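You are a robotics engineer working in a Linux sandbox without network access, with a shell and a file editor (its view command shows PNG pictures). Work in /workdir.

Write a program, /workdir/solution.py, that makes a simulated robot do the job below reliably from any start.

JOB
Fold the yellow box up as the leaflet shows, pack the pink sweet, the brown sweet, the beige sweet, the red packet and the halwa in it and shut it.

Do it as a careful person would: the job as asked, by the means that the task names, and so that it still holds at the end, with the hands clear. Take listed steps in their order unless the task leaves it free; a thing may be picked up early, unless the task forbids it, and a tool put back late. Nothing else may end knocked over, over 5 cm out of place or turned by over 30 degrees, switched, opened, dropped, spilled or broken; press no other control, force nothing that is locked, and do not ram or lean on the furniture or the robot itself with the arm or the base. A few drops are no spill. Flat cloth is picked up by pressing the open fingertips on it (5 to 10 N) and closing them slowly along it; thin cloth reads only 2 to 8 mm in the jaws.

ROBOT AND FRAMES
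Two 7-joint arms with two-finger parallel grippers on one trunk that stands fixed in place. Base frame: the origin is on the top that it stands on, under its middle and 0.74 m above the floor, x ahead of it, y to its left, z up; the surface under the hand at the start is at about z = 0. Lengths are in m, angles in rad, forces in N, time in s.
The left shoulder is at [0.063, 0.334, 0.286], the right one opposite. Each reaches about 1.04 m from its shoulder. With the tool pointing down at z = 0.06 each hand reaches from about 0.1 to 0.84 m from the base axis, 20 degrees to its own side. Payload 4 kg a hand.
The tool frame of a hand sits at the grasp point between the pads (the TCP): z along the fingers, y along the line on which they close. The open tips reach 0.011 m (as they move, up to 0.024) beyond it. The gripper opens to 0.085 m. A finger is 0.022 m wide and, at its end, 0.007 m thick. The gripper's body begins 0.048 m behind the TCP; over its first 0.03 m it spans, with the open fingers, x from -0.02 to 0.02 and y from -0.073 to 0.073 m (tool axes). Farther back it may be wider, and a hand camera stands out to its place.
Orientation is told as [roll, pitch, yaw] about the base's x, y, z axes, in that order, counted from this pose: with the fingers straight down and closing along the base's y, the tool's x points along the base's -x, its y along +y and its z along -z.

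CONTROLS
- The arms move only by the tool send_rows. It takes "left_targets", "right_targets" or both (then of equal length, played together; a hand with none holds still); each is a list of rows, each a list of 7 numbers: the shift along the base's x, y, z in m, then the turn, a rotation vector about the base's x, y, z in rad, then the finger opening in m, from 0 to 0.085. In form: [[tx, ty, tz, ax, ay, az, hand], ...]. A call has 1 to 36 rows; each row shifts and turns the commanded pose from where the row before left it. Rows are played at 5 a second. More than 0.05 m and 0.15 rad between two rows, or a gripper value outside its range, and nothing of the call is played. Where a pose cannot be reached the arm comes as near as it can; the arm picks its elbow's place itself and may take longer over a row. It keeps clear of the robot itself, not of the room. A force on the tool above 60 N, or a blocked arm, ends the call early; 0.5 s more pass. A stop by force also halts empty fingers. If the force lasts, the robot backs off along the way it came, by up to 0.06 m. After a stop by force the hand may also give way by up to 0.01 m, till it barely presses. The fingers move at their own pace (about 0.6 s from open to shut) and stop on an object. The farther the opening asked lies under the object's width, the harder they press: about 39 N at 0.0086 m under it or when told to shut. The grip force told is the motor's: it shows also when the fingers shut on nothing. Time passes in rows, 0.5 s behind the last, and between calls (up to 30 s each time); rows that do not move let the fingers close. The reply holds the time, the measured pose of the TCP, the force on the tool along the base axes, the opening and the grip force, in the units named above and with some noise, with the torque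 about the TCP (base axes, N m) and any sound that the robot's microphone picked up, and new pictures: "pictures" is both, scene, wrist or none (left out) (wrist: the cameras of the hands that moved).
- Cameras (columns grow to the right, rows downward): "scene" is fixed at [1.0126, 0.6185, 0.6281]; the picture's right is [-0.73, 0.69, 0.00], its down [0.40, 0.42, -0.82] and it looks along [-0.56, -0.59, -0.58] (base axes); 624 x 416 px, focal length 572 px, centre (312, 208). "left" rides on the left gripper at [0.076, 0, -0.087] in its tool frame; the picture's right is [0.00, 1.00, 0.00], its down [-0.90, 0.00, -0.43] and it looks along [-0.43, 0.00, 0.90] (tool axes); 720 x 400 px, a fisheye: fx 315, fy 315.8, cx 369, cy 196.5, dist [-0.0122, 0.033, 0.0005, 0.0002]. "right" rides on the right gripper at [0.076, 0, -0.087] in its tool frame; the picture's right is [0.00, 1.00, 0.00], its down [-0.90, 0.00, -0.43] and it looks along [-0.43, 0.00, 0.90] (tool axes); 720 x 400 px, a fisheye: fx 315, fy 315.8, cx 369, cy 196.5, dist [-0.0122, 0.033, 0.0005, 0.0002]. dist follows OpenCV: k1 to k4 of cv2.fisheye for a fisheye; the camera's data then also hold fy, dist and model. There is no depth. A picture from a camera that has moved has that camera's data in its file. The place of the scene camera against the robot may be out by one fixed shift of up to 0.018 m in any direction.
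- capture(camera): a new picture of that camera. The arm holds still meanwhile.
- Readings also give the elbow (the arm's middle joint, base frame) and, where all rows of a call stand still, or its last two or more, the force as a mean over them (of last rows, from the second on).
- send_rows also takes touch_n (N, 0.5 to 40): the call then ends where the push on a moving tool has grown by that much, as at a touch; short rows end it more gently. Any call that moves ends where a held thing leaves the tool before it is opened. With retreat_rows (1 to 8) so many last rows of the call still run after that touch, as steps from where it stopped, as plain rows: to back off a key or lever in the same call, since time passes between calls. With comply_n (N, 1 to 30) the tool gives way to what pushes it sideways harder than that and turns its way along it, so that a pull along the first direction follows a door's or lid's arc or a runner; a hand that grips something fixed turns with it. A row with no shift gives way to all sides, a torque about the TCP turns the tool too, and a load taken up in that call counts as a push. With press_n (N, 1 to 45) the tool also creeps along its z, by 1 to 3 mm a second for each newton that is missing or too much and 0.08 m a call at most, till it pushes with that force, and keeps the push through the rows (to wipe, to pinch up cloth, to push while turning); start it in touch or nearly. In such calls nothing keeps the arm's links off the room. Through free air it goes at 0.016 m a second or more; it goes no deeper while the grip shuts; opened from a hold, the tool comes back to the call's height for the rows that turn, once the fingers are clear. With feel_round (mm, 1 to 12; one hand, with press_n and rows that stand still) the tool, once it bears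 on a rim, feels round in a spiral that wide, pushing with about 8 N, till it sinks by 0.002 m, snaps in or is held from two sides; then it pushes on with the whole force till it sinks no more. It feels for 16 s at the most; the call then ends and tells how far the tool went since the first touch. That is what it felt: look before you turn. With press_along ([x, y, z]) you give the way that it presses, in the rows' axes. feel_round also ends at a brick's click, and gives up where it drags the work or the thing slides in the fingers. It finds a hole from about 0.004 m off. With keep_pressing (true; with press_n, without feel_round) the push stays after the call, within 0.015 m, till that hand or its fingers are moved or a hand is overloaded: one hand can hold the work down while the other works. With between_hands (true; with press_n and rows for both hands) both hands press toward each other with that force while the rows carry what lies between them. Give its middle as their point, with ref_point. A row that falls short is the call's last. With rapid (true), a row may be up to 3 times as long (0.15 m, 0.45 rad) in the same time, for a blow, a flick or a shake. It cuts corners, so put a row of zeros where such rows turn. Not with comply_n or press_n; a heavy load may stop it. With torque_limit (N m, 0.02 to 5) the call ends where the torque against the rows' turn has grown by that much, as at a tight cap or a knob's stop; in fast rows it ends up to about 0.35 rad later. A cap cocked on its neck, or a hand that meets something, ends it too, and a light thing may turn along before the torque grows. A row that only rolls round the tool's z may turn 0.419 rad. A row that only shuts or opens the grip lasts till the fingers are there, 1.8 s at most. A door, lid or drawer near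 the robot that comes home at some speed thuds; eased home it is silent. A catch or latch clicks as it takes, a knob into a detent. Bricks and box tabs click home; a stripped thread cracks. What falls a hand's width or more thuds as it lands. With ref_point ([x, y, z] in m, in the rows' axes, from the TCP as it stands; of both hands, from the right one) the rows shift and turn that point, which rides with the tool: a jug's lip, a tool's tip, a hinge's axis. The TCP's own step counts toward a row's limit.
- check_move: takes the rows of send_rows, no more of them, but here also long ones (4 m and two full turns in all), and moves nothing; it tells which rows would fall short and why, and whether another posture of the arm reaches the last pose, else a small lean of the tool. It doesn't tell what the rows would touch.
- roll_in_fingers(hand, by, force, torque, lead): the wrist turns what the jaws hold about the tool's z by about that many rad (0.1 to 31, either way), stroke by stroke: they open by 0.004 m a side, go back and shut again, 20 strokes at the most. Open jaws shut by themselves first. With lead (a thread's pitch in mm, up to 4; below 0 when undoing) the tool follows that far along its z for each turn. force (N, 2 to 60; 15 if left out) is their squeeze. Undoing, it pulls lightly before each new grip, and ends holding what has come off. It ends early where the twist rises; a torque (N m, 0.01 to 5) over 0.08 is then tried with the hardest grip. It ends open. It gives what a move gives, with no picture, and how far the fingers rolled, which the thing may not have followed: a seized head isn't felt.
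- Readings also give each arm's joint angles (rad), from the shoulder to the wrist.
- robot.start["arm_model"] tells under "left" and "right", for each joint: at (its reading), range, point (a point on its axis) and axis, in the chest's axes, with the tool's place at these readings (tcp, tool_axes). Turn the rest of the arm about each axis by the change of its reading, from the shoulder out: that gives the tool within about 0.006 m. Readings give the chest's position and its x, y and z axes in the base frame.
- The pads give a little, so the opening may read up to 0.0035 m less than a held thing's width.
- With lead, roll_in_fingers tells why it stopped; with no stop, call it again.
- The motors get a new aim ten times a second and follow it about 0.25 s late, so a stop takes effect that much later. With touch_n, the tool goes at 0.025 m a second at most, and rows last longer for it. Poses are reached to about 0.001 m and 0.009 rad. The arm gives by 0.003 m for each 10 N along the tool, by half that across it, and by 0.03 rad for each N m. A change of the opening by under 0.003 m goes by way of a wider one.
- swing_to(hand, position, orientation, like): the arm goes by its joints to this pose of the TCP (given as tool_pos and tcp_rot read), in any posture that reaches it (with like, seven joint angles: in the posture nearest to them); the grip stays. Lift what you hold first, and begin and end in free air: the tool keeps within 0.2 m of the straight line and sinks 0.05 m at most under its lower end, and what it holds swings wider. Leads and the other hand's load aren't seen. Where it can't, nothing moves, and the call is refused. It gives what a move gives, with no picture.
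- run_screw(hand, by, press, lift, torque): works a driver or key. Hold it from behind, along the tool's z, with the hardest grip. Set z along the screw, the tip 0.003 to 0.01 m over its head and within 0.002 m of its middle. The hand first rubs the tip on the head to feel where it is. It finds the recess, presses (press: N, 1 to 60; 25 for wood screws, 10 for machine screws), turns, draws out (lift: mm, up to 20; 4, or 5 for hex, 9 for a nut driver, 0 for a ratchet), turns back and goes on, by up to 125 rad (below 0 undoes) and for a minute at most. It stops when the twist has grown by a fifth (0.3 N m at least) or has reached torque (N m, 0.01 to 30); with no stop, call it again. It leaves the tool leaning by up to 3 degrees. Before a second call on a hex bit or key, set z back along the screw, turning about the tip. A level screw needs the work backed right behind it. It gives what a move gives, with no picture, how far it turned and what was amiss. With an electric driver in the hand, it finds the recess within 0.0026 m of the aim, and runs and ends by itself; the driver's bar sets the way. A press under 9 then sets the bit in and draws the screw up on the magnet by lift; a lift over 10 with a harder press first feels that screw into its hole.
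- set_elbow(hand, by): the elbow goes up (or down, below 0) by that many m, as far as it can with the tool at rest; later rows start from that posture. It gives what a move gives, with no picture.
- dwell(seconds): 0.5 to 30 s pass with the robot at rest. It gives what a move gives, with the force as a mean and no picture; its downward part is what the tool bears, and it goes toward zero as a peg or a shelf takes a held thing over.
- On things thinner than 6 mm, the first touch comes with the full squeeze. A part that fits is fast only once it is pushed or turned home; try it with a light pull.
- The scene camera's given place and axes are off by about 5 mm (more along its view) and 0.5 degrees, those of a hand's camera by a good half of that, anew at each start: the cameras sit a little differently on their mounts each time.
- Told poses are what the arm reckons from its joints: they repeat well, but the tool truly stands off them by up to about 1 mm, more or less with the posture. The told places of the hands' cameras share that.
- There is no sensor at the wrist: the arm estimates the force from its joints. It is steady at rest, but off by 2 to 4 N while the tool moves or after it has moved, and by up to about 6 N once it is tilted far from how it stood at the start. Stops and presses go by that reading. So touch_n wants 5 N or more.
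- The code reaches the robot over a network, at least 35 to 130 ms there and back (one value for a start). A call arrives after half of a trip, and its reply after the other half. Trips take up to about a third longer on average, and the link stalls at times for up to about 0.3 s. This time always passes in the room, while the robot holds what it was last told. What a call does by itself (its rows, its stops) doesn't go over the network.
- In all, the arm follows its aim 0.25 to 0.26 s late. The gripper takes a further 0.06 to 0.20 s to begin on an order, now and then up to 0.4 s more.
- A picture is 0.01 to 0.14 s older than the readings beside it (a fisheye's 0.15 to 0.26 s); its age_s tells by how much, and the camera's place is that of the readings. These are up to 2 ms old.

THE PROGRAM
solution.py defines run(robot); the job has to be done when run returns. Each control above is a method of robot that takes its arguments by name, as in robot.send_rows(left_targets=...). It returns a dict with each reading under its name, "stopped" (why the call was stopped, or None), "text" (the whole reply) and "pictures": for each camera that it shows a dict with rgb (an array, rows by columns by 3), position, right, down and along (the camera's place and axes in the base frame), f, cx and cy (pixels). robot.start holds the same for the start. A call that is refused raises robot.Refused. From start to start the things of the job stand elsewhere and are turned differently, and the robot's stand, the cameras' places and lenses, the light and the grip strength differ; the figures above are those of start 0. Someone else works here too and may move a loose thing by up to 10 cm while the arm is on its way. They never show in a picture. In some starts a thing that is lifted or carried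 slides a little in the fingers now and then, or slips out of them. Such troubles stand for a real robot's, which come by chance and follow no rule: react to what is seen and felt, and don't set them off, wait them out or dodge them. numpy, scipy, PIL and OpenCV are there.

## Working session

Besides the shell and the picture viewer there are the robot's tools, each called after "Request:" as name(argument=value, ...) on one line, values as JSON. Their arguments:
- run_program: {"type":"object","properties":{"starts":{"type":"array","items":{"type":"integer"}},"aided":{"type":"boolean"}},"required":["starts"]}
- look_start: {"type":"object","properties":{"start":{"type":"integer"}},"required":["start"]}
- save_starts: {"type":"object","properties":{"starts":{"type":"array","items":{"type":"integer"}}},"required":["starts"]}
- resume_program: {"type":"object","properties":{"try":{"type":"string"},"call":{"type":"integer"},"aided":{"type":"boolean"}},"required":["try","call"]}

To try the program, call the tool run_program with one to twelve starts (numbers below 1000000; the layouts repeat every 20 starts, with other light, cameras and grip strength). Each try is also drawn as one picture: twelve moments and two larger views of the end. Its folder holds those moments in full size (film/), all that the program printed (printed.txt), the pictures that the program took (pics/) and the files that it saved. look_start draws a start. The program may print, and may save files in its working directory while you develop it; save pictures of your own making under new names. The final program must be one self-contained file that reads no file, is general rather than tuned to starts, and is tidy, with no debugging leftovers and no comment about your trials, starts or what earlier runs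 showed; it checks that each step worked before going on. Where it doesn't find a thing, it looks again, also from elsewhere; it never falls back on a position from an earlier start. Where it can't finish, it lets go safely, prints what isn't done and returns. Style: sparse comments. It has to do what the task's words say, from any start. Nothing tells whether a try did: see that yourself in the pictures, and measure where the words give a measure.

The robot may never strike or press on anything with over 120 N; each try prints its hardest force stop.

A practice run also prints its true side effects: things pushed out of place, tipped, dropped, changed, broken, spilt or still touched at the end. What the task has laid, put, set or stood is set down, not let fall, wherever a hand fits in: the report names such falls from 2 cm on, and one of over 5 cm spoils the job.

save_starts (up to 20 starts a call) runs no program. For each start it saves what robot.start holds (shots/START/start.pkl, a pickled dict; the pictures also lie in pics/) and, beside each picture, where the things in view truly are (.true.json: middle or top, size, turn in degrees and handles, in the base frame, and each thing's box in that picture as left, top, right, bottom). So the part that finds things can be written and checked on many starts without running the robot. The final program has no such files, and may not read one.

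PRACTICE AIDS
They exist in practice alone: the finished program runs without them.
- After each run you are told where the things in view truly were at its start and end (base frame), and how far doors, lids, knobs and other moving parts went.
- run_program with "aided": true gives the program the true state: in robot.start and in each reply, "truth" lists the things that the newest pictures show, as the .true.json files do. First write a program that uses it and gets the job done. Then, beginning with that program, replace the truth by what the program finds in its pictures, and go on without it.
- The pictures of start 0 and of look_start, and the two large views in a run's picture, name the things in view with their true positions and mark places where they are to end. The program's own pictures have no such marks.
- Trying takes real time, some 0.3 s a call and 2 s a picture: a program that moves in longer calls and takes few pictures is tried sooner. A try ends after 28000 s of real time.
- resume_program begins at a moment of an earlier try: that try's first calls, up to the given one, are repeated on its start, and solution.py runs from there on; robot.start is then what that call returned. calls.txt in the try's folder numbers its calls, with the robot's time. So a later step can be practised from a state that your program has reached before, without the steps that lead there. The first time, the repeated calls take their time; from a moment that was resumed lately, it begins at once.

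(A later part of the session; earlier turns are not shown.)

```bash
cd /workdir && ls && cat build.sh && wc -l core.py model.py sight.py dev.py eyes_true.py fold.py lid.py pack.py exp.py && cat core.py
```

```text
build.sh
core.py
dev.py
exp.py
exp_007.py
exp_008.py
exp_013.py
eyes_true.py
fitc.py
fold.py
lg.sh
lib0.py
lid.py
mock.py
model.py
old
pack.py
pics
runs
shape.py
sheet.py
shots
sight.py
solution.py
start0
t_cal.py
t_fol.py
tools.py
v
cat core.py model.py dev.py ${EYES:-eyes_true.py} fold.py lid.py pack.py $EXP > solution.py && python3 mock.py ${1:-3}
  209 core.py
  106 model.py
  141 sight.py
   61 dev.py
   26 eyes_true.py
  304 fold.py
  134 lid.py
   72 pack.py
   12 exp.py
 1065 total
from collections import namedtuple

import cv2
import numpy as np
from scipy.optimize import least_squares
from scipy.spatial.transform import Rotation

rad, deg = np.radians, np.degrees
X, Y, Z = np.eye(3)
DOWN = np.diag([-1.0, 1.0, -1.0])
HANDS = ('left', 'right')
TIP = 0.0238
YAW_MID = rad(-145)
SHOULDER = {'left': np.array([0.063, 0.334, 0.286]), 'right': np.array([0.063, -0.334, 0.286])}
WRIST_TO_TIP, REACH = 0.333, 0.69
COMPLIANCE = np.array([[0.69, 0, 0.25], [0, 0.95, 0], [0.25, 0, 0.67]]) / 1000


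def turn(vec):
    return Rotation.from_rotvec(vec).as_matrix()


def rotvec(matrix):
    return Rotation.from_matrix(matrix).as_rotvec()


def wrap(angle, mid=0.0):
    return (angle - mid + np.pi) % (2 * np.pi) - np.pi + mid


def unit(v):
    return np.asarray(v, float) / np.linalg.norm(v, axis=-1, keepdims=True)


def attitude(yaw, lean_x=0.0, lean_y=0.0):
    """Tool axes for a yaw and a lean of the wrist toward +x and +y, in degrees."""
    return turn(rad([-lean_y, lean_x, 0])) @ turn(Z * rad(yaw)) @ DOWN


def split(axes):
    """Tilt (a rotation vector) and yaw of the tool, the yaw within the wrist's range."""
    side = np.cross(-Z, axes[:, 2])
    tilt = side / max(np.linalg.norm(side), 1e-9) * np.arccos(np.clip(-axes[2, 2], -1, 1))
    flat = turn(-tilt) @ axes
    return tilt, wrap(np.arctan2(-flat[0, 1], flat[1, 1]), YAW_MID)


def tip_length(opening):
    return np.interp(opening, [0, 0.02, 0.04, 0.06, 0.085], [TIP, 0.0234, 0.0216, 0.0182, 0.011])


class Pose:
    def __init__(self, pos, axes, opening):
        self.pos, self.axes, self.opening = np.array(pos, float), axes, float(opening)

    def shifted(self, by):
        return Pose(self.pos + by, self.axes, self.opening)

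    def opened(self, opening):
        return Pose(self.pos, self.axes, opening)

    def above(self, height):
        return self.shifted(Z * max(0, height - self.tip()[2]))

    def tip(self, x=0.0, y=0.0):
        return self.pos + self.axes @ [x, y, tip_length(self.opening)]


def give(hand, pos, force):
    """How far beyond a contact the arm must aim to press on it with this force."""
    out = unit((pos - SHOULDER[hand]) * [1, 1, 0])
    basis = np.array([out, np.cross(Z, out), Z])
    beyond = basis.T @ COMPLIANCE @ basis @ force
    return beyond * min(1, 0.029 / (np.linalg.norm(beyond) + 1e-9))


def pressing(hand, pose, force):
    return pose.shifted(give(hand, pose.pos, force))


def in_reach(hand, pose):
    """Leans the tool about its tip toward the shoulder where the arm would be too stretched."""
    tip, axes = pose.tip(), pose.axes
    for _ in range(3):
        home = SHOULDER[hand] - (tip - WRIST_TO_TIP * axes[:, 2])
        excess = max(np.linalg.norm(home) - REACH, 0)
        axes = turn(unit(np.cross(-axes[:, 2], home)) * excess / WRIST_TO_TIP) @ axes
    return Pose(tip - axes[:, 2] * tip_length(pose.opening), axes, pose.opening)


def against(pose, normal):
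    """Backs the shut fingertips off along a surface's normal till they only touch it."""
    return pose.shifted(normal * (np.abs(normal @ pose.axes[:, :2]) @ [0.011, 0.007]))


def between(a, b, step=0.04, swing=0.13):
    (tilt_a, yaw_a), (tilt_b, yaw_b) = split(a.axes), split(b.axes)
    angle = np.hypot(np.linalg.norm(tilt_b - tilt_a), yaw_b - yaw_a)
    n = int(max(1, np.ceil(np.linalg.norm(b.pos - a.pos) / step), np.ceil(angle / swing)))
    while True:
        poses = [Pose(a.pos + t * (b.pos - a.pos),
                      turn(tilt_a + t * (tilt_b - tilt_a)) @ turn(Z * (yaw_a + t * (yaw_b - yaw_a))) @ DOWN,
                      a.opening + t * (b.opening - a.opening)) for t in np.arange(1, n + 1) / n]
        if all(np.linalg.norm(rotvec(q.axes @ p.axes.T)) < 0.148 for p, q in zip([a] + poses, poses)):
            return poses
        n += 1


class Arms:
    def __init__(self, robot):
        self.robot, self.reply, self.aim, self.clicks = robot, robot.start, {}, 0
        for hand in HANDS:
            self.aim[hand] = self.pose(hand)

    def pose(self, hand):
        axes = Rotation.from_euler('xyz', self.reply[hand + '_tcp_rot']).as_matrix() @ DOWN
        return Pose(self.reply[hand + '_tool_pos'], axes, np.clip(self.width(hand), 0, 0.085))

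    def width(self, hand):
        return self.reply[hand + '_grip_width']

    def force(self, hand):
        return np.array(self.reply[hand + '_force'])

    def resync(self, hand):
        self.aim[hand] = self.pose(hand).opened(self.aim[hand].opening)

    def path(self, hand, poses, step=0.04):
        rows, last = [], self.aim[hand]
        for pose in poses:
            rows += between(last, pose, step)
            last = pose
        return rows

    def move(self, step=0.04, left=None, right=None, **options):
        """Takes each hand through its poses; gives the reason if the motion was stopped."""
        paths = {h: self.path(h, p, step) for h, p in zip(HANDS, (left, right)) if p}
        count = max(map(len, paths.values()))
        for first in range(0, count, 36):
            targets = {}
            for hand, poses in paths.items():
                rows = targets[hand + '_targets'] = []
                for i in range(first, min(count, first + 36)):
                    a, b = self.aim[hand], poses[min(i, len(poses) - 1)]
                    rows.append([*map(float, b.pos - a.pos), *map(float, rotvec(b.axes @ a.axes.T)), b.opening])
                    self.aim[hand] = b
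            self.reply = self.robot.send_rows(**targets, **options)
            self.clicks += self.reply['text'].count('click')
            trace(self, paths, options)
            if self.reply['stopped']:
                for hand in HANDS:
                    if hand in paths or np.linalg.norm(self.force(hand)) < 700 * np.linalg.norm(self.lag(hand)):
                        self.resync(hand)
                return self.reply['stopped']

    def go(self, hand, *poses, **options):
        return self.move(**{hand: poses}, **options)

    def insist(self, hand, *poses, **options):
        """Goes on to the last pose after the false alarms that squeezed card sets off, which slacken both arms."""
        other = HANDS[hand == 'left']
        held = self.aim[other]
        for _ in range(5):
            stop = self.go(hand, *poses, **options)
            if not stop or 'left the tool' not in stop:
                return stop
            if self.aim[other] is not held:
                self.go(other, held, step=0.012)
            poses = poses[-1:]

    def rise(self, hand, height):
        """The way up till the fingertips are at this height, first easing off whatever they press on."""
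        here, lag = self.aim[hand], self.lag(hand)
        eased = between(here, here.shifted(lag), 0.012) if np.linalg.norm(lag) > 0.004 else [here]
        return eased + [in_reach(hand, eased[-1].above(height))]

    def over(self, hand, pose, height):
        return self.rise(hand, height) + [in_reach(hand, pose.above(height)), pose.shifted(Z * 0.012), pose]

    def lag(self, hand):
        return self.pose(hand).pos - self.aim[hand].pos

    def swing(self, hand, pose, like):
        angles = Rotation.from_matrix(pose.axes @ DOWN).as_euler('xyz')
        self.reply = self.robot.swing_to(hand=hand, position=list(map(float, pose.pos)),
                                         orientation=list(map(float, angles)), like=like)
        self.resync(hand)


class Frame:
    """Where the box is: x toward the far side, y toward the front wall, origin under the floor's middle."""

    def __init__(self, x, y, yaw):
        self.put(x, y, yaw)

    def put(self, x, y, yaw):
        self.origin, self.yaw = np.array([x, y, 0.0]), yaw
        self.axes = turn(Z * yaw)

    def world(self, point):
        return self.origin + np.asarray(point, float) @ self.axes.T

    def local(self, point):
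        return (np.asarray(point, float) - self.origin) @ self.axes

    def tool(self, point, axes, opening=0.0, x=0.0, y=0.0):
        """The pose that brings the fingertips, or a corner (x, y) of them, to a point of the box."""
        axes = self.axes @ axes
        return Pose(self.world(point) - axes @ [x, y, tip_length(opening)], axes, opening)
```

```bash
cd /workdir && cat model.py sight.py
```

```text
SIDE_X, FRONT_Y, EAR_Y, WING_X, INNER_Y, LID_END = 0.0965, 0.0815, 0.0785, 0.0926, 0.136, -0.283
CARD, HINGE_Z, WALL, INNER, TAB, LID, TUCK = 0.003, 0.0015, 0.048, 0.047, 0.003, 0.1537, 0.038
SIDES = {1: 'far', -1: 'near'}

Kind = namedtuple('Kind', 'width length height place')
ITEMS = {'pink sweet': Kind(0.04, 0.07, 0.02, (0.054, -0.031)), 'brown sweet': Kind(0.04, 0.07, 0.02, (0, -0.031)),
         'beige sweet': Kind(0.04, 0.07, 0.018, (-0.054, -0.031)), 'red packet': Kind(0.066, 0.046, 0.02, (0.038, 0.034)),
         'halwa': Kind(0.052, 0.052, 0.021, (-0.04, 0.035))}


class Failed(Exception):
    pass


def cutting_plan():
    """Each panel's parent and its outline on the flat blank, in mm; the first two corners span its crease."""
    def strip(x0, y0, x1, y1):
        return [(-x0, y0), (x0, y0), (x1, y1), (-x1, y1)]

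    plan = {'floor': (None, strip(96.5, -81.5, 96.5, 81.5)),
            'front wall': ('floor', strip(96, 81.5, 96, 129.3)),
            'wall top': ('front wall', strip(93, 129.3, 93, 136.3)),
            'inner wall': ('wall top', strip(93, 136.3, 90.6, 183)),
            'back wall': ('floor', strip(96, -81.5, 96, -129.3)),
            'lid': ('back wall', strip(92.6, -129.3, 92.6, -283)),
            'flap': ('lid', strip(86.7, -283, 75.5, -321))}
    for sign, side in SIDES.items():
        for name, parent, outline in (
                ('side', 'floor', [(96.5, -78.5), (96.5, 78.5), (144, 78.5), (144, -78.5)]),
                ('front ear', side + ' side', [(98, 78.5), (142, 78.5), (142, 119), (131.5, 138.4), (98, 138.4)]),
                ('back ear', side + ' side', [(98, -78.5), (142, -78.5), (142, -113), (132, -132.4), (98, -132.4)]),
                ('tab', 'inner wall', [(34, 183), (70, 183), (68, 186), (36, 186)]),
                ('wing', 'lid', [(92.6, -273.5), (92.6, -133.5), (103, -139), (117, -153), (131, -177), (131, -259.3)])):
            plan[f'{side} {name}'] = parent, [(sign * x, y) for x, y in outline]
    return {name: (parent, np.c_[np.array(outline) / 1000, np.full(len(outline), HINGE_Z)])
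            for name, (parent, outline) in plan.items()}


PLAN = cutting_plan()
PANELS = list(PLAN)


class Box(Frame):
    def __init__(self):
        super().__init__(0, 0, 0)
        self.angle = dict.fromkeys(PANELS, 0.0)

    def state(self, **angles):
        return np.array([*self.origin[:2], self.yaw, *rad(list({**self.angle, **angles}.values()))])

    def adopt(self, state):
        self.put(*state[:2], wrap(state[2]))
        self.angle = dict(zip(PANELS, deg(state[3:])))


class Card:
    """The blank as jointed slabs. A state is x, y, yaw and the creases' angles."""

    def __init__(self):
        self.planes = np.tile([0, 0, 1, CARD], (len(PLAN), 8, 1))
        self.planes[:, 1] = [0, 0, -1, 0]
        self.cut = np.zeros(self.planes.shape[:2], bool)
        owner, rim, tangent = [], [], []
        for i, (name, (_, outline)) in enumerate(PLAN.items()):
            creases = [other[:2] for child, (parent, other) in PLAN.items() if name in (child, parent) and 'tab' not in child]
            for j, (a, b) in enumerate(zip(outline, np.roll(outline, -1, 0))):
                out = unit(np.cross(b - a, Z))
                out *= np.sign(out @ (a - outline.mean(0)))
                self.planes[i, j + 2] = [*out, out @ a]
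                self.cut[i, j + 2] = not any(np.allclose((crease - a) @ out, 0) for crease in creases)
                count = round(np.linalg.norm(b - a) / 0.007)
                rim += [a + (k + 0.5) / count * (b - a) + Z * face for k in range(count) for face in (-CARD / 2, CARD / 2)]
                owner += [i] * 2 * count
                tangent += [unit(b - a)] * 2 * count
        self.owner, self.rim, self.tangent = np.array(owner), np.array(rim), np.array(tangent)
        self.hinges = np.cross(Z, self.planes[:, 2, :3])

    def fold(self, state, camera):
        """The turn and the shift that take each panel from the flat blank into a camera's axes."""
        position, axes = camera
        turns, shifts = turn(self.hinges * state[3:, None]), np.zeros((len(PLAN), 3))
        turns[0], shifts[0] = axes.T @ turn(Z * state[2]), ([*state[:2], 0] - position) @ axes
        for i, (parent, outline) in list(enumerate(PLAN.values()))[1:]:
            j = PANELS.index(parent)
            shifts[i] = shifts[j] + turns[j] @ (outline[0] - turns[i] @ outline[0])
            turns[i] = turns[j] @ turns[i]
        return turns, shifts

    def rays(self, folded, chosen=slice(None)):
        turns, shifts = (part[self.owner[chosen]] for part in folded)
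        return unit(np.einsum('nij,nj->ni', turns, self.rim[chosen]) + shifts)

    def looks_yellow(self, folded, rays):
        """Whether each ray first meets a face of the card, and not a cut edge or the room."""
        normals = np.einsum('pij,pkj->pki', folded[0], self.planes[..., :3])
        offsets = self.planes[..., 3] + np.einsum('pki,pi->pk', normals, folded[1])
        nearness = (normals / (offsets[..., None] + 1e-12)).astype(np.float32) @ rays.T.astype(np.float32)
        facing = offsets < 0
        leave = nearness.max(1, initial=0, where=~facing[..., None])
        face = nearness.min(1, initial=1e6, where=(facing & ~self.cut)[..., None])
        enter = np.minimum(face, nearness.min(1, initial=1e6, where=(facing & self.cut)[..., None]))
        enter[enter <= leave] = 0
        first = enter.argmax(0), np.arange(len(rays))
        return (enter[first] > 0) & (enter[first] == face[first])


class Sight:
    """One picture, with how yellow it is and where a gripper hides the view."""

    def __init__(self, picture, mount):
        self.picture, self.mount, self.f = picture, mount, picture['f']
        self.rgb = cv2.GaussianBlur(np.float32(picture['rgb']), (0, 0), 0.6)
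        r, g, b = cv2.split(self.rgb)
        self.yellow = np.clip(((g - 0.3 * r - 0.7 * b) / (r + 12) - 0.12) / 0.14, 0, 1)
        dark = np.uint8((self.rgb.max(2) < 110) & (r - b < 0.42 * r + 5))
        dark = cv2.morphologyEx(cv2.medianBlur(dark, 5), cv2.MORPH_OPEN, np.ones((8, 8)))
        self.clear = 1 - np.float32(cv2.dilate(dark, np.ones((11, 11)), borderValue=1))

    def camera(self):
        axes = np.array([self.picture[key] for key in ('right', 'down', 'along')]).T
        return self.picture['position'] + axes @ self.mount[3:], axes @ turn(self.mount[:3])

    def sample(self, image, rays):
        lens, (x, y, z) = self.picture, np.moveaxis(np.atleast_2d(rays), -1, 0)
        radius = np.hypot(x, y) + 1e-9
        angle = np.minimum(np.arctan2(radius, z), 1.4)
        bent = angle * np.polyval([*lens['dist'][::-1], 1], angle ** 2) if lens.get('model') == 'fisheye' else np.tan(angle)
        columns, rows = lens['cx'] + self.f * bent * x / radius, lens['cy'] + lens.get('fy', self.f) * bent * y / radius
        values = cv2.remap(image, np.float32(columns), np.float32(rows), cv2.INTER_LINEAR)
        return values.reshape(rays.shape[:-1] + image.shape[2:])

    def at(self, image, points):
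        position, axes = self.camera()
        return self.sample(image, (points - position) @ axes)


Edges = namedtuple('Edges', 'chosen rays across offsets strength')


class BoxFinder:
    """Fits the jointed card to the borders of the yellow in pictures."""

    def __init__(self):
        self.card = Card()

    def edges(self, sight, state, reach):
        """The borders that should show, and the best step from yellow within so many pixels of each."""
        card, folded = self.card, self.card.fold(state, sight.camera())
        rays = card.rays(folded)
        tangents = np.einsum('nij,nj->ni', folded[0][card.owner], card.tangent)
        across, chosen = unit(np.cross(rays, tangents)) / sight.f, np.flatnonzero(sight.sample(sight.clear, rays) > 0.5)

        def change(pixels):
            ray, step = rays[chosen], pixels * across[chosen]
            return np.subtract(*card.looks_yellow(folded, np.r_[ray - step, ray + step]).reshape(2, -1) * 1)

        way = change(0.3)
        chosen, way = chosen[way != 0], way[way != 0]
        across[chosen] *= way[:, None]
        chosen = chosen[change(2) > 0]
        if not len(chosen):
            return Edges(chosen, rays[:0], rays[:0], *np.zeros((2, 0)))
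        steps = np.arange(-reach - 2.5, reach + 2.6, 0.5)
        profile = sight.sample(sight.yellow, rays[chosen, None] + across[chosen, None] * steps[:, None])
        fall = cv2.filter2D(profile, -1, np.array([[1, 1, 1, 1, 0.5, 0, -0.5, -1, -1, -1, -1]]) / 4.5)[:, 5:-5]
        fall *= 1 - 0.3 * (steps[5:-5] / reach) ** 2
        return Edges(chosen, rays[chosen], across[chosen] * sight.f ** 2, steps[5:-5][fall.argmax(1)], fall.max(1))

    def score(self, sights, state, reach=2):
        """How many borders are where the state wants them, less those that are missing; and the share found."""
        found = np.clip(np.concatenate([self.edges(sight, state, reach).strength for sight in sights]) / 0.5, 0, 1)
        return (2 * found - 1).sum(), found.sum() / max(len(found), 40)

    def refine(self, sights, start, loose, reaches, mounts=()):
        """Least squares on the pose, on the creases that are loose by so many rad, and on the given cameras' mounts."""
        slack = np.r_[0.02, 0.02, 0.1, np.broadcast_to(loose, len(PLAN)), ([0.006] * 3 + [0.003] * 3) * len(mounts), 0.5]
        free, values = np.flatnonzero(slack), np.r_[start, np.ravel(mounts), 0]

        def settle(x):
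            changed = values.copy()
            changed[free] += x * slack[free]
            for mount, new in zip(mounts, changed[len(start):-1].reshape(-1, 6)):
                mount[:] = new
            return changed[:len(start)], changed[-1]

        def misfit(x):
            state, bleed = settle(x)
            pixels = np.concatenate([
                (((self.card.rays(self.card.fold(state, sight.camera()), edges.chosen) - edges.rays) * edges.across).sum(1)
                 - edges.offsets + bleed) * (edges.strength > 0.25) for sight, edges in zip(sights, seen)]) / (0.4 + reach / 8)
            return np.r_[0.4 * np.sign(pixels) * np.sqrt(np.log1p(pixels ** 2)), x]

        x = np.zeros(len(free))
        for reach in reaches:
            seen = [self.edges(sight, settle(x)[0], reach) for sight in sights]
            x = least_squares(misfit, x, max_nfev=8, ftol=1e-3).x
        return settle(x)[0]

    def search(self, sights, state, span, spin):
        """The best place on a grid round the state: yellow on the panels, and none on the table beside them."""
        turns, shifts = self.card.fold(np.r_[0, 0, 0, state[3:]], (np.zeros(3), np.eye(3)))
        on = np.concatenate([(0.75 * self.card.rim[self.card.owner == i][::9] + 0.25 * outline.mean(0)) @ turns[i].T + shifts[i]
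                             for i, (_, outline) in enumerate(PLAN.values())])
        table = np.stack(np.meshgrid(np.arange(-0.18, 0.19, 0.025), np.arange(-0.36, 0.23, 0.025), 0), -1).reshape(-1, 3)
        gap = (np.linalg.norm((table[:, None] - on)[..., :2], axis=2) - 0.4 * on[:, 2]).min(1)
        points = np.r_[on, table[(gap > 0.03) & (gap < 0.055)]]
        weights = np.where(np.arange(len(points)) < len(on), 1, -1.5)
        maps = [cv2.GaussianBlur((sight.yellow - 0.4) * sight.clear, (0, 0), 3) for sight in sights]
        state = state.copy()
        for span, spin, count in ((span, spin, round(span / 0.018)), (0.016, 0.12, 4)):
            grid = np.linspace(-span, span, 2 * count + 1)
            places = np.stack(np.meshgrid(state[0] + grid, state[1] + grid, 0), -1).reshape(-1, 3)
            yaws = state[2] + np.linspace(-spin, spin, max(9, round(spin / 0.06)))
            scores = np.array([sum(sight.at(image, places[:, None] + points @ turn(Z * yaw).T) @ weights
                                   for sight, image in zip(sights, maps)) for yaw in yaws])
            i, j = np.unravel_index(scores.argmax(), scores.shape)
            state[:3] = *places[j, :2], yaws[i]
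        return state

    def scan(self, sights, state, panel):
        index = PANELS.index(panel)
        length = np.ptp(PLAN[panel][1] @ self.card.planes[index, 2, :3])
        angles = np.arange(*rad([-70, 110] if panel.endswith(' ear') else [0, 125]), 0.0035 / length)
        tries = np.tile(state, (len(angles), 1))
        tries[:, index + 3] = angles
        return max([state, *tries], key=lambda other: self.score(sights, other, 3)[0] - 3 * np.abs(other - state).sum())

    def fit(self, sights, state, moved):
        state = self.refine(sights, state, 0, (14, 6))
        for panel in moved:
            state = self.scan(sights, state, panel)
        loose = [0.15 if panel in moved else 0.04 * (abs(angle) > 0.1) for panel, angle in zip(PANELS, state[3:])]
        return self.refine(sights, state, loose, (6, 3, 2))

    def follow(self, box, sights, expected, span=0.12, spin=0.5):
        """Updates the box from pictures, each panel that was worked on tried as expected and as it was before."""
        starts = [box.state(**expected), box.state()][:1 + bool(expected)]
        for lost in (False, True):
            fits = [self.fit(sights, self.search(sights, start, span, spin) if lost else start, expected) for start in starts]
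            (_, share), best = max(((self.score(sights, state), state) for state in fits), key=lambda pair: pair[0])
            if share > 0.7:
                box.adopt(best)
                return True
        self.last = best
        return False
```

```bash
cd /workdir && cat fold.py
```

```text
FOLDING_PLACE, PACKING_PLACE = Frame(0.58, -0.15, 0), Frame(0.575, -0.05, 0)
LEFT_HOLD, RIGHT_HOLD = attitude(-90, -8, 30), attitude(-270, 0, -30)
ALONG, SLANT = attitude(-180), attitude(-270, 0, -25)
SIDES = {1: 'far', -1: 'near'}
ROLL_X = 0.04


def attempts(count, failure):
    """Counts tries for a loop that leaves on success."""
    yield from range(count)
    raise Failed(failure)


def inspect(arms, eyes, box, hand, point, *panels, axes=ALONG):
    arms.go(hand, *arms.rise(hand, min(point[2], 0.1)), in_reach(hand, box.tool(point, axes)))
    eyes.follow(box, [eyes.picture(hand)], panels)


def slide(arms, box, goal):
    """One stroke of dragging the card under two fingertips."""
    spin = np.clip(1.5 * wrap(goal.yaw - box.yaw), -rad(64), rad(64))
    shift = 1.15 * (goal.origin - box.origin)
    steps = int(max(np.linalg.norm(shift) / 0.012, abs(spin) / 0.09)) + 2
    down, stroke = {}, {}
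    for hand, side, axes in (('left', 1, attitude(-90, 0, 18)), ('right', -1, attitude(-270, 0, -18))):
        tips = [box.origin + t * shift + side * 0.11 * turn(Z * spin * (t - 0.5)) @ Y + Z * CARD
                for t in np.linspace(0, 1, steps + 1)]
        touch = [against(Pose(tip - axes[:, 2] * TIP, axes, 0), Z) for tip in tips]
        down[hand] = arms.over(hand, touch[0].shifted(Z * 0.002), 0.08)
        stroke[hand] = [pressing(hand, touch[0], -14 * Z)] * 2
        stroke[hand] += [pressing(hand, b, 6 * unit(b.pos - a.pos + 1e-6) - 14 * Z) for a, b in zip(touch, touch[1:])]
        stroke[hand] += [stroke[hand][-1], touch[-1], touch[-1].shifted(Z * 0.03)]
    arms.move(**down)
    arms.move(**stroke)


def survey(arms, eyes, box, left_yaw, right_yaw):
    poses = {}
    for hand, y, yaw in (('left', 0.1, left_yaw), ('right', -0.16, right_yaw)):
        tip = box.origin * [0, 1, 0] + [0.55, y, 0.2]
        poses[hand] = arms.rise(hand, 0.08) + [in_reach(hand, Pose(tip + Z * TIP, attitude(yaw), 0))]
    arms.move(**poses)
    return [eyes.picture(hand) for hand in HANDS]


def place_blank(arms, eyes, box):
    for _ in attempts(12, 'the blank cannot be slid to a free place'):
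        pictures = survey(arms, eyes, box, -90, -270)
        eyes.find_blank(box, pictures)
        if np.linalg.norm(box.origin - FOLDING_PLACE.origin) < 0.008 and abs(box.yaw) < rad(3):
            break
        slide(arms, box, FOLDING_PLACE)
    eyes.calibrate(box, pictures + survey(arms, eyes, box, -180, -180))


def hold(arms, hand, box, point, axes, force, height=0.08, **other):
    touch = against(box.tool([*point, CARD], axes), Z)
    firm = pressing(hand, touch, box.axes @ force)
    arms.move(**{hand: arms.over(hand, touch.shifted(Z * 0.002), height) + between(touch, firm, 0.008)}, **other)


class Crease:
    """A level fold line, worked with the narrow side of the shut fingers."""

    def __init__(self, hand, box, hinge, out, reach, axes):
        self.hand, self.box, self.out, self.reach, self.axes = hand, box, out, reach, axes
        self.hinge = np.array([*hinge, HINGE_Z])

    def place(self, point, force=(0, 0, 0)):
        pose = self.box.tool(self.hinge + point, self.axes, x=-0.011 * np.sign(self.axes[:, 0] @ self.out))
        return pressing(self.hand, pose, self.box.axes @ force)

    def at(self, angle, radius, inward=0.0, onward=0.0):
        along = self.out * np.cos(rad(angle)) + Z * np.sin(rad(angle))
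        across = Z * np.cos(rad(angle)) - self.out * np.sin(rad(angle))
        return self.place(radius * along - CARD / 2 * across, onward * across - inward * along)

    def beside(self, angle):
        r, a = self.reach, rad(angle)
        return self.place(self.out * (r * np.cos(a) + CARD / 2 * np.sin(a)) + Z * max(0.002, r * np.sin(a) - 0.012),
                          -4 * self.out)


def prise(arms, crease, force, top=50):
    """Lifts a flat panel by friction on its edge, and lets it spring back to a slant."""
    hand, r = crease.hand, crease.reach
    poses = arms.over(hand, crease.at(0, r + 0.007).shifted(Z * 0.002), 0.08)
    poses += [crease.at(0, r + 0.007, 0, -3), crease.at(0, r + 0.003, 0, -3)]
    poses += [crease.at(0, r, force * t, -3) for t in (0, 0.3, 0.6, 1, 1)]
    arms.go(hand, *poses)
    arms.go(hand, *[crease.at(a, r, force, min(a / 4, 4)) for a in np.linspace(0, top, 14)])
    arms.go(hand, crease.at(top, r + 0.008), crease.at(top / 2, r + 0.008), crease.at(4, r + 0.008))


def fold_over(arms, crease, angle, force, seconds):
    """Bends a slanting panel far past its place and holds it there, since it springs back."""
    hand, radius = crease.hand, crease.reach - 0.012
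    arc = np.linspace(90, angle, 8)
    arms.go(hand, *[crease.beside(a) for a in range(2, 90, 6)],
            *[crease.at(a, radius, 0, np.interp(a, [angle - 15, angle], [7, force])) for a in arc])
    arms.robot.dwell(seconds=seconds)
    peek('over')
    back = [crease.at(a, radius) for a in np.linspace(angle - 15, 0.6 * angle - 20, 6)]
    arms.go(hand, *back, back[-1].shifted(Z * 0.04))


def raise_sides(arms, eyes, box):
    for side, name in SIDES.items():
        panel = name + ' side'
        crease = Crease('right', box, (side * SIDE_X, -0.005), side * X, WALL, attitude(-180, -5 if side > 0 else 0))
        hold(arms, 'left', box, (-side * 0.045, 0.025), LEFT_HOLD, [side * 8, 0, -35])
        for attempt in attempts(4, f'the {panel} does not stay up'):
            arms.go('right', box.tool([side * 0.15, -0.07, 0.11], crease.axes))
            if box.angle[panel] < 12:
                prise(arms, crease, 17 + attempt)
            elif box.angle[panel] > 60:
                arms.go('right', *arms.over('right', crease.at(20, WALL + 0.008), 0.08))
            fold_over(arms, crease, 150 + 2 * attempt, 17, 6)
            inspect(arms, eyes, box, 'right', (-0.01, -0.07, 0.15), panel, name + ' front ear', name + ' back ear')
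            if box.angle[panel] > 84:
                break


def fold_ear(arms, hand, box, side, end, angle):
    axes = attitude(-180, side * 4, end * 24)
    poses = []
    for a in rad([-50, -35, -20, *np.arange(0, angle - 3, 9), angle, angle - 25, angle - 50, angle - 75]):
        along = end * Y * np.cos(a) - side * X * np.sin(a)
        normal = side * X * np.cos(a) + end * Y * np.sin(a)
        height = np.interp(deg(a), [25, 80], [0.012, 0.026])
        point = np.array([side * (SIDE_X + 0.002), end * EAR_Y, height]) + along * 0.04 + normal * CARD / 2
        poses.append(against(box.tool(point, axes), box.axes @ normal))
    arms.go(hand, *arms.over(hand, poses[0], 0.075), *poses[1:-3])
    arms.robot.dwell(seconds=4)
    peek('ear over')
    arms.go(hand, *poses[-3:], poses[-1].shifted(Z * 0.05))


def fold_ears(arms, eyes, box, hand, end):
    ears = {side: f"{name} {'front' if end > 0 else 'back'} ear" for side, name in SIDES.items()}
    for attempt in attempts(3, 'the ears do not stay in'):
        for side in (-1, 1):
            if box.angle[ears[side]] < 74:
                fold_ear(arms, hand, box, side, end, 146 + 4 * attempt)
        inspect(arms, eyes, box, hand, (-0.03, end * 0.1, 0.14), *ears.values(), 'far side', 'near side')
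        if min(box.angle[ear] for ear in ears.values()) >= 74:
            break


def nudge_side(arms, box, side, depth):
    def at(x):
        return against(box.tool([side * x, 0.05, 0.03], attitude(-180, side * 4, 24)), box.axes @ (side * X))
    inner = at(SIDE_X - depth)
    arms.go('left', *arms.over('left', at(0.118), 0.075), *between(at(0.118), inner, 0.005), inner, inner,
            at(0.11), at(0.11).above(0.075))


def turn_ears_in(arms, eyes, box):
    fold_ears(arms, eyes, box, 'right', -1)
    arms.move(left=arms.rise('left', 0.085) + [box.tool([-0.11, 0.12, 0.085], attitude(-180, 0, 24))],
              right=[box.tool([0, -0.1, 0.11], RIGHT_HOLD)])
    hold(arms, 'right', box, (0, -0.03), RIGHT_HOLD, [0, 0, -25])
    fold_ears(arms, eyes, box, 'left', 1)
    for attempt in attempts(4, 'the sides lean outward'):
        leaning = [side for side, name in SIDES.items() if box.angle[name + ' side'] < (88 if attempt < 2 else 85)]
        if not leaning:
            break
        for side in leaning:
            nudge_side(arms, box, side, 0.003 + 0.004 * attempt)
        inspect(arms, eyes, box, 'left', (-0.03, 0.1, 0.14), 'far side', 'near side')


def fork(box, x, inner, outer, force=(0, 0, 0)):
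    """The open left fingers with their tips at two points (y, z) of the box."""
    dy, dz = np.subtract(outer, inner)
    opening = np.hypot(dy, dz)
    pose = box.tool([x, *inner], attitude(-180, 0, deg(np.arctan2(-dz, dy))), opening, y=opening / 2)
    return pressing('left', pose, box.axes @ force)


def crease_inner_wall(arms, eyes, box):
    """With the narrow wall top pinned down, all the bend goes into the inner wall's own crease."""
    axes = attitude(-90, 3, 3)
    middle, tab = Crease('left', box, (0.015, INNER_Y), Y, INNER, axes), Crease('left', box, (0.06, INNER_Y), Y, INNER + TAB, axes)
    arms.go('left', box.tool([0.05, 0.24, 0.11], axes))
    for attempt in attempts(4, 'the inner wall does not lift'):
        hold(arms, 'right', box, (-0.02, INNER_Y - 0.013), attitude(-270, -32, 0), [0, 8, -38])
        peek('pinned')
        if box.angle['inner wall'] < 12:
            prise(arms, middle, 17 + attempt)
            peek('prised')
        else:
            arms.go('left', *arms.over('left', tab.at(4, tab.reach + 0.008), 0.08))
        arms.go('left', tab.at(4, tab.reach + 0.008), *[tab.beside(a) for a in range(2, 88, 5)])
        arms.robot.dwell(seconds=5)
        peek('over')
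        arms.go('left', *[tab.beside(a) for a in (65, 50, 35)], tab.at(20, tab.reach + 0.02))
        inspect(arms, eyes, box, 'left', (0.05, 0.24, 0.1), 'inner wall', axes=axes)
        if box.angle['inner wall'] > 30:
            break


def raise_front(arms, eyes, box):
    inner = Crease('left', box, (0.05, INNER_Y), Y, INNER + TAB, attitude(-90))
    front = Crease('left', box, (0.0, FRONT_Y), Y, INNER_Y + CARD / 2 - FRONT_Y, inner.axes)
    hold(arms, 'right', box, (0, -0.02), RIGHT_HOLD, [0, 8, -35])
    for attempt in attempts(3, 'the inner wall does not stay over'):
        arms.go('left', *arms.over('left', inner.at(4, inner.reach + 0.008), 0.08))
        fold_over(arms, inner, 146 + 3 * attempt, 7, 5)
        inspect(arms, eyes, box, 'left', (0.03, 0.18, 0.11), 'inner wall', axes=inner.axes)
        if box.angle['inner wall'] > 75:
            break
    for attempt in attempts(4, 'the front wall does not lift'):
        if box.angle['front wall'] < 12:
            prise(arms, front, 17 + attempt)
            peek('prised')
        else:
            arms.go('left', *arms.over('left', front.at(4, front.reach + 0.008), 0.08))
        arms.go('left', *[front.beside(a) for a in range(2, 93, 6)])
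        arms.robot.dwell(seconds=5)
        peek('over')
        arms.go('left', *[front.beside(a) for a in (75, 60, 45)], front.at(25, front.reach + 0.02))
        inspect(arms, eyes, box, 'left', (ROLL_X, 0.17, 0.1), 'front wall', 'inner wall')
        if box.angle['front wall'] > 30:
            break


def roll_front(arms, box):
    """One finger stands the front wall up, and the other swings the inner wall down over the ears."""
    def straddle(inner, outer, push):
        return fork(box, ROLL_X, np.array(inner) / 1000, np.array(outer) / 1000, -push * Y)

    arms.go('left', straddle((95, 115), (150, 63), 0), straddle((67, 67), (122, 15), 0))
    for stage in (((29, 79), (84, 27), 7), ((41, 58), (84, 26), 7), ((43, 45), (84, 24), 7), ((49, 34), (84, 22), 6),
                  ((58, 25), (84, 20), 4), ((66, 20), (84, 19), 2)):
        arms.insist('left', straddle(*stage), step=0.004)
        peek('rolled')
        if np.linalg.norm(arms.lag('left')) > 0.02:
            return False
    return True


def latch_front(arms, box):
    """The left fingers keep the double wall together while the right ones press its tabs into their slots."""
    def squeeze(opening, height=0.02):
        return box.tool([ROLL_X, 0.078, height], ALONG, opening)

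    def press(hand, top, *forces):
        for force in forces:
            if arms.clicks < heard + 2:
                arms.insist(hand, *[pressing(hand, top, box.axes @ [0, -0.25 * force, -force])] * 5, step=0.004)
                peek('press %d' % force)

    axes = attitude(-270, -18, 0)
    right_top = against(box.tool([-0.075, 0.077, 0.053], axes), Z)
    heard = arms.clicks
    arms.insist('left', squeeze(0.014), squeeze(0.007), squeeze(0.007))
    peek('squeezed')
    arms.insist('right', *arms.rise('right', 0.075), box.tool([-0.075, -0.02, 0.08], axes),
                right_top.shifted(Z * 0.02), right_top.shifted(Z * 0.006))
    press('right', right_top, 20, 32)
    if arms.clicks < heard + 2:
        arms.insist('left', squeeze(0.007, 0.01), step=0.002)
        peek('slid')
    press('right', right_top, 42)
    arms.insist('left', squeeze(0.05))
    arms.go('left', squeeze(0.05).above(0.075))
    peek('left off')
    if arms.clicks < heard + 2:
        left_top = box.tool([0.05, 0.077, 0.053], ALONG)
        arms.go('left', left_top.shifted(Z * 0.02), left_top.shifted(Z * 0.02), left_top.shifted(Z * 0.004))
        press('right', right_top, 35)
        press('left', left_top, 15, 28, 40)
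        arms.go('left', *arms.rise('left', 0.08))
    arms.go('right', right_top, right_top.shifted(Z * 0.02), right_top.shifted(box.axes @ [-0.02, -0.09, 0.04]), step=0.015)
    return arms.clicks > heard


def fold_front(arms, eyes, box):
    crease_inner_wall(arms, eyes, box)
    raise_front(arms, eyes, box)
    if not roll_front(arms, box):
        raise Failed('the inner wall jams')
    latched = latch_front(arms, box)
    box.angle.update({'front wall': 90, 'wall top': 80, 'inner wall': 100, 'far front ear': 90, 'near front ear': 90})
    arms.go('right', box.tool([-0.1, -0.16, 0.1], ALONG))
    inspect(arms, eyes, box, 'left', (-0.02, 0.06, 0.15), 'front wall')
    if not latched:
        raise Failed('the tabs do not click home')


def carry(arms, eyes, box, goal):
    def grip(frame, opening):
        return frame.tool([ROLL_X, 0.078, 0.025], ALONG, opening)
    for _ in attempts(3, 'the box cannot be slid to the tray'):
        arms.go('left', *arms.over('left', grip(box, 0.04), 0.07), grip(box, 0), grip(box, 0))
        arms.insist('left', grip(goal, 0), step=0.015)
        arms.insist('left', grip(goal, 0.04))
        box.put(*goal.origin[:2], goal.yaw)
        inspect(arms, eyes, box, 'left', (-0.02, 0.02, 0.15))
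        if np.linalg.norm(box.origin - goal.origin) < 0.015:
            break
```

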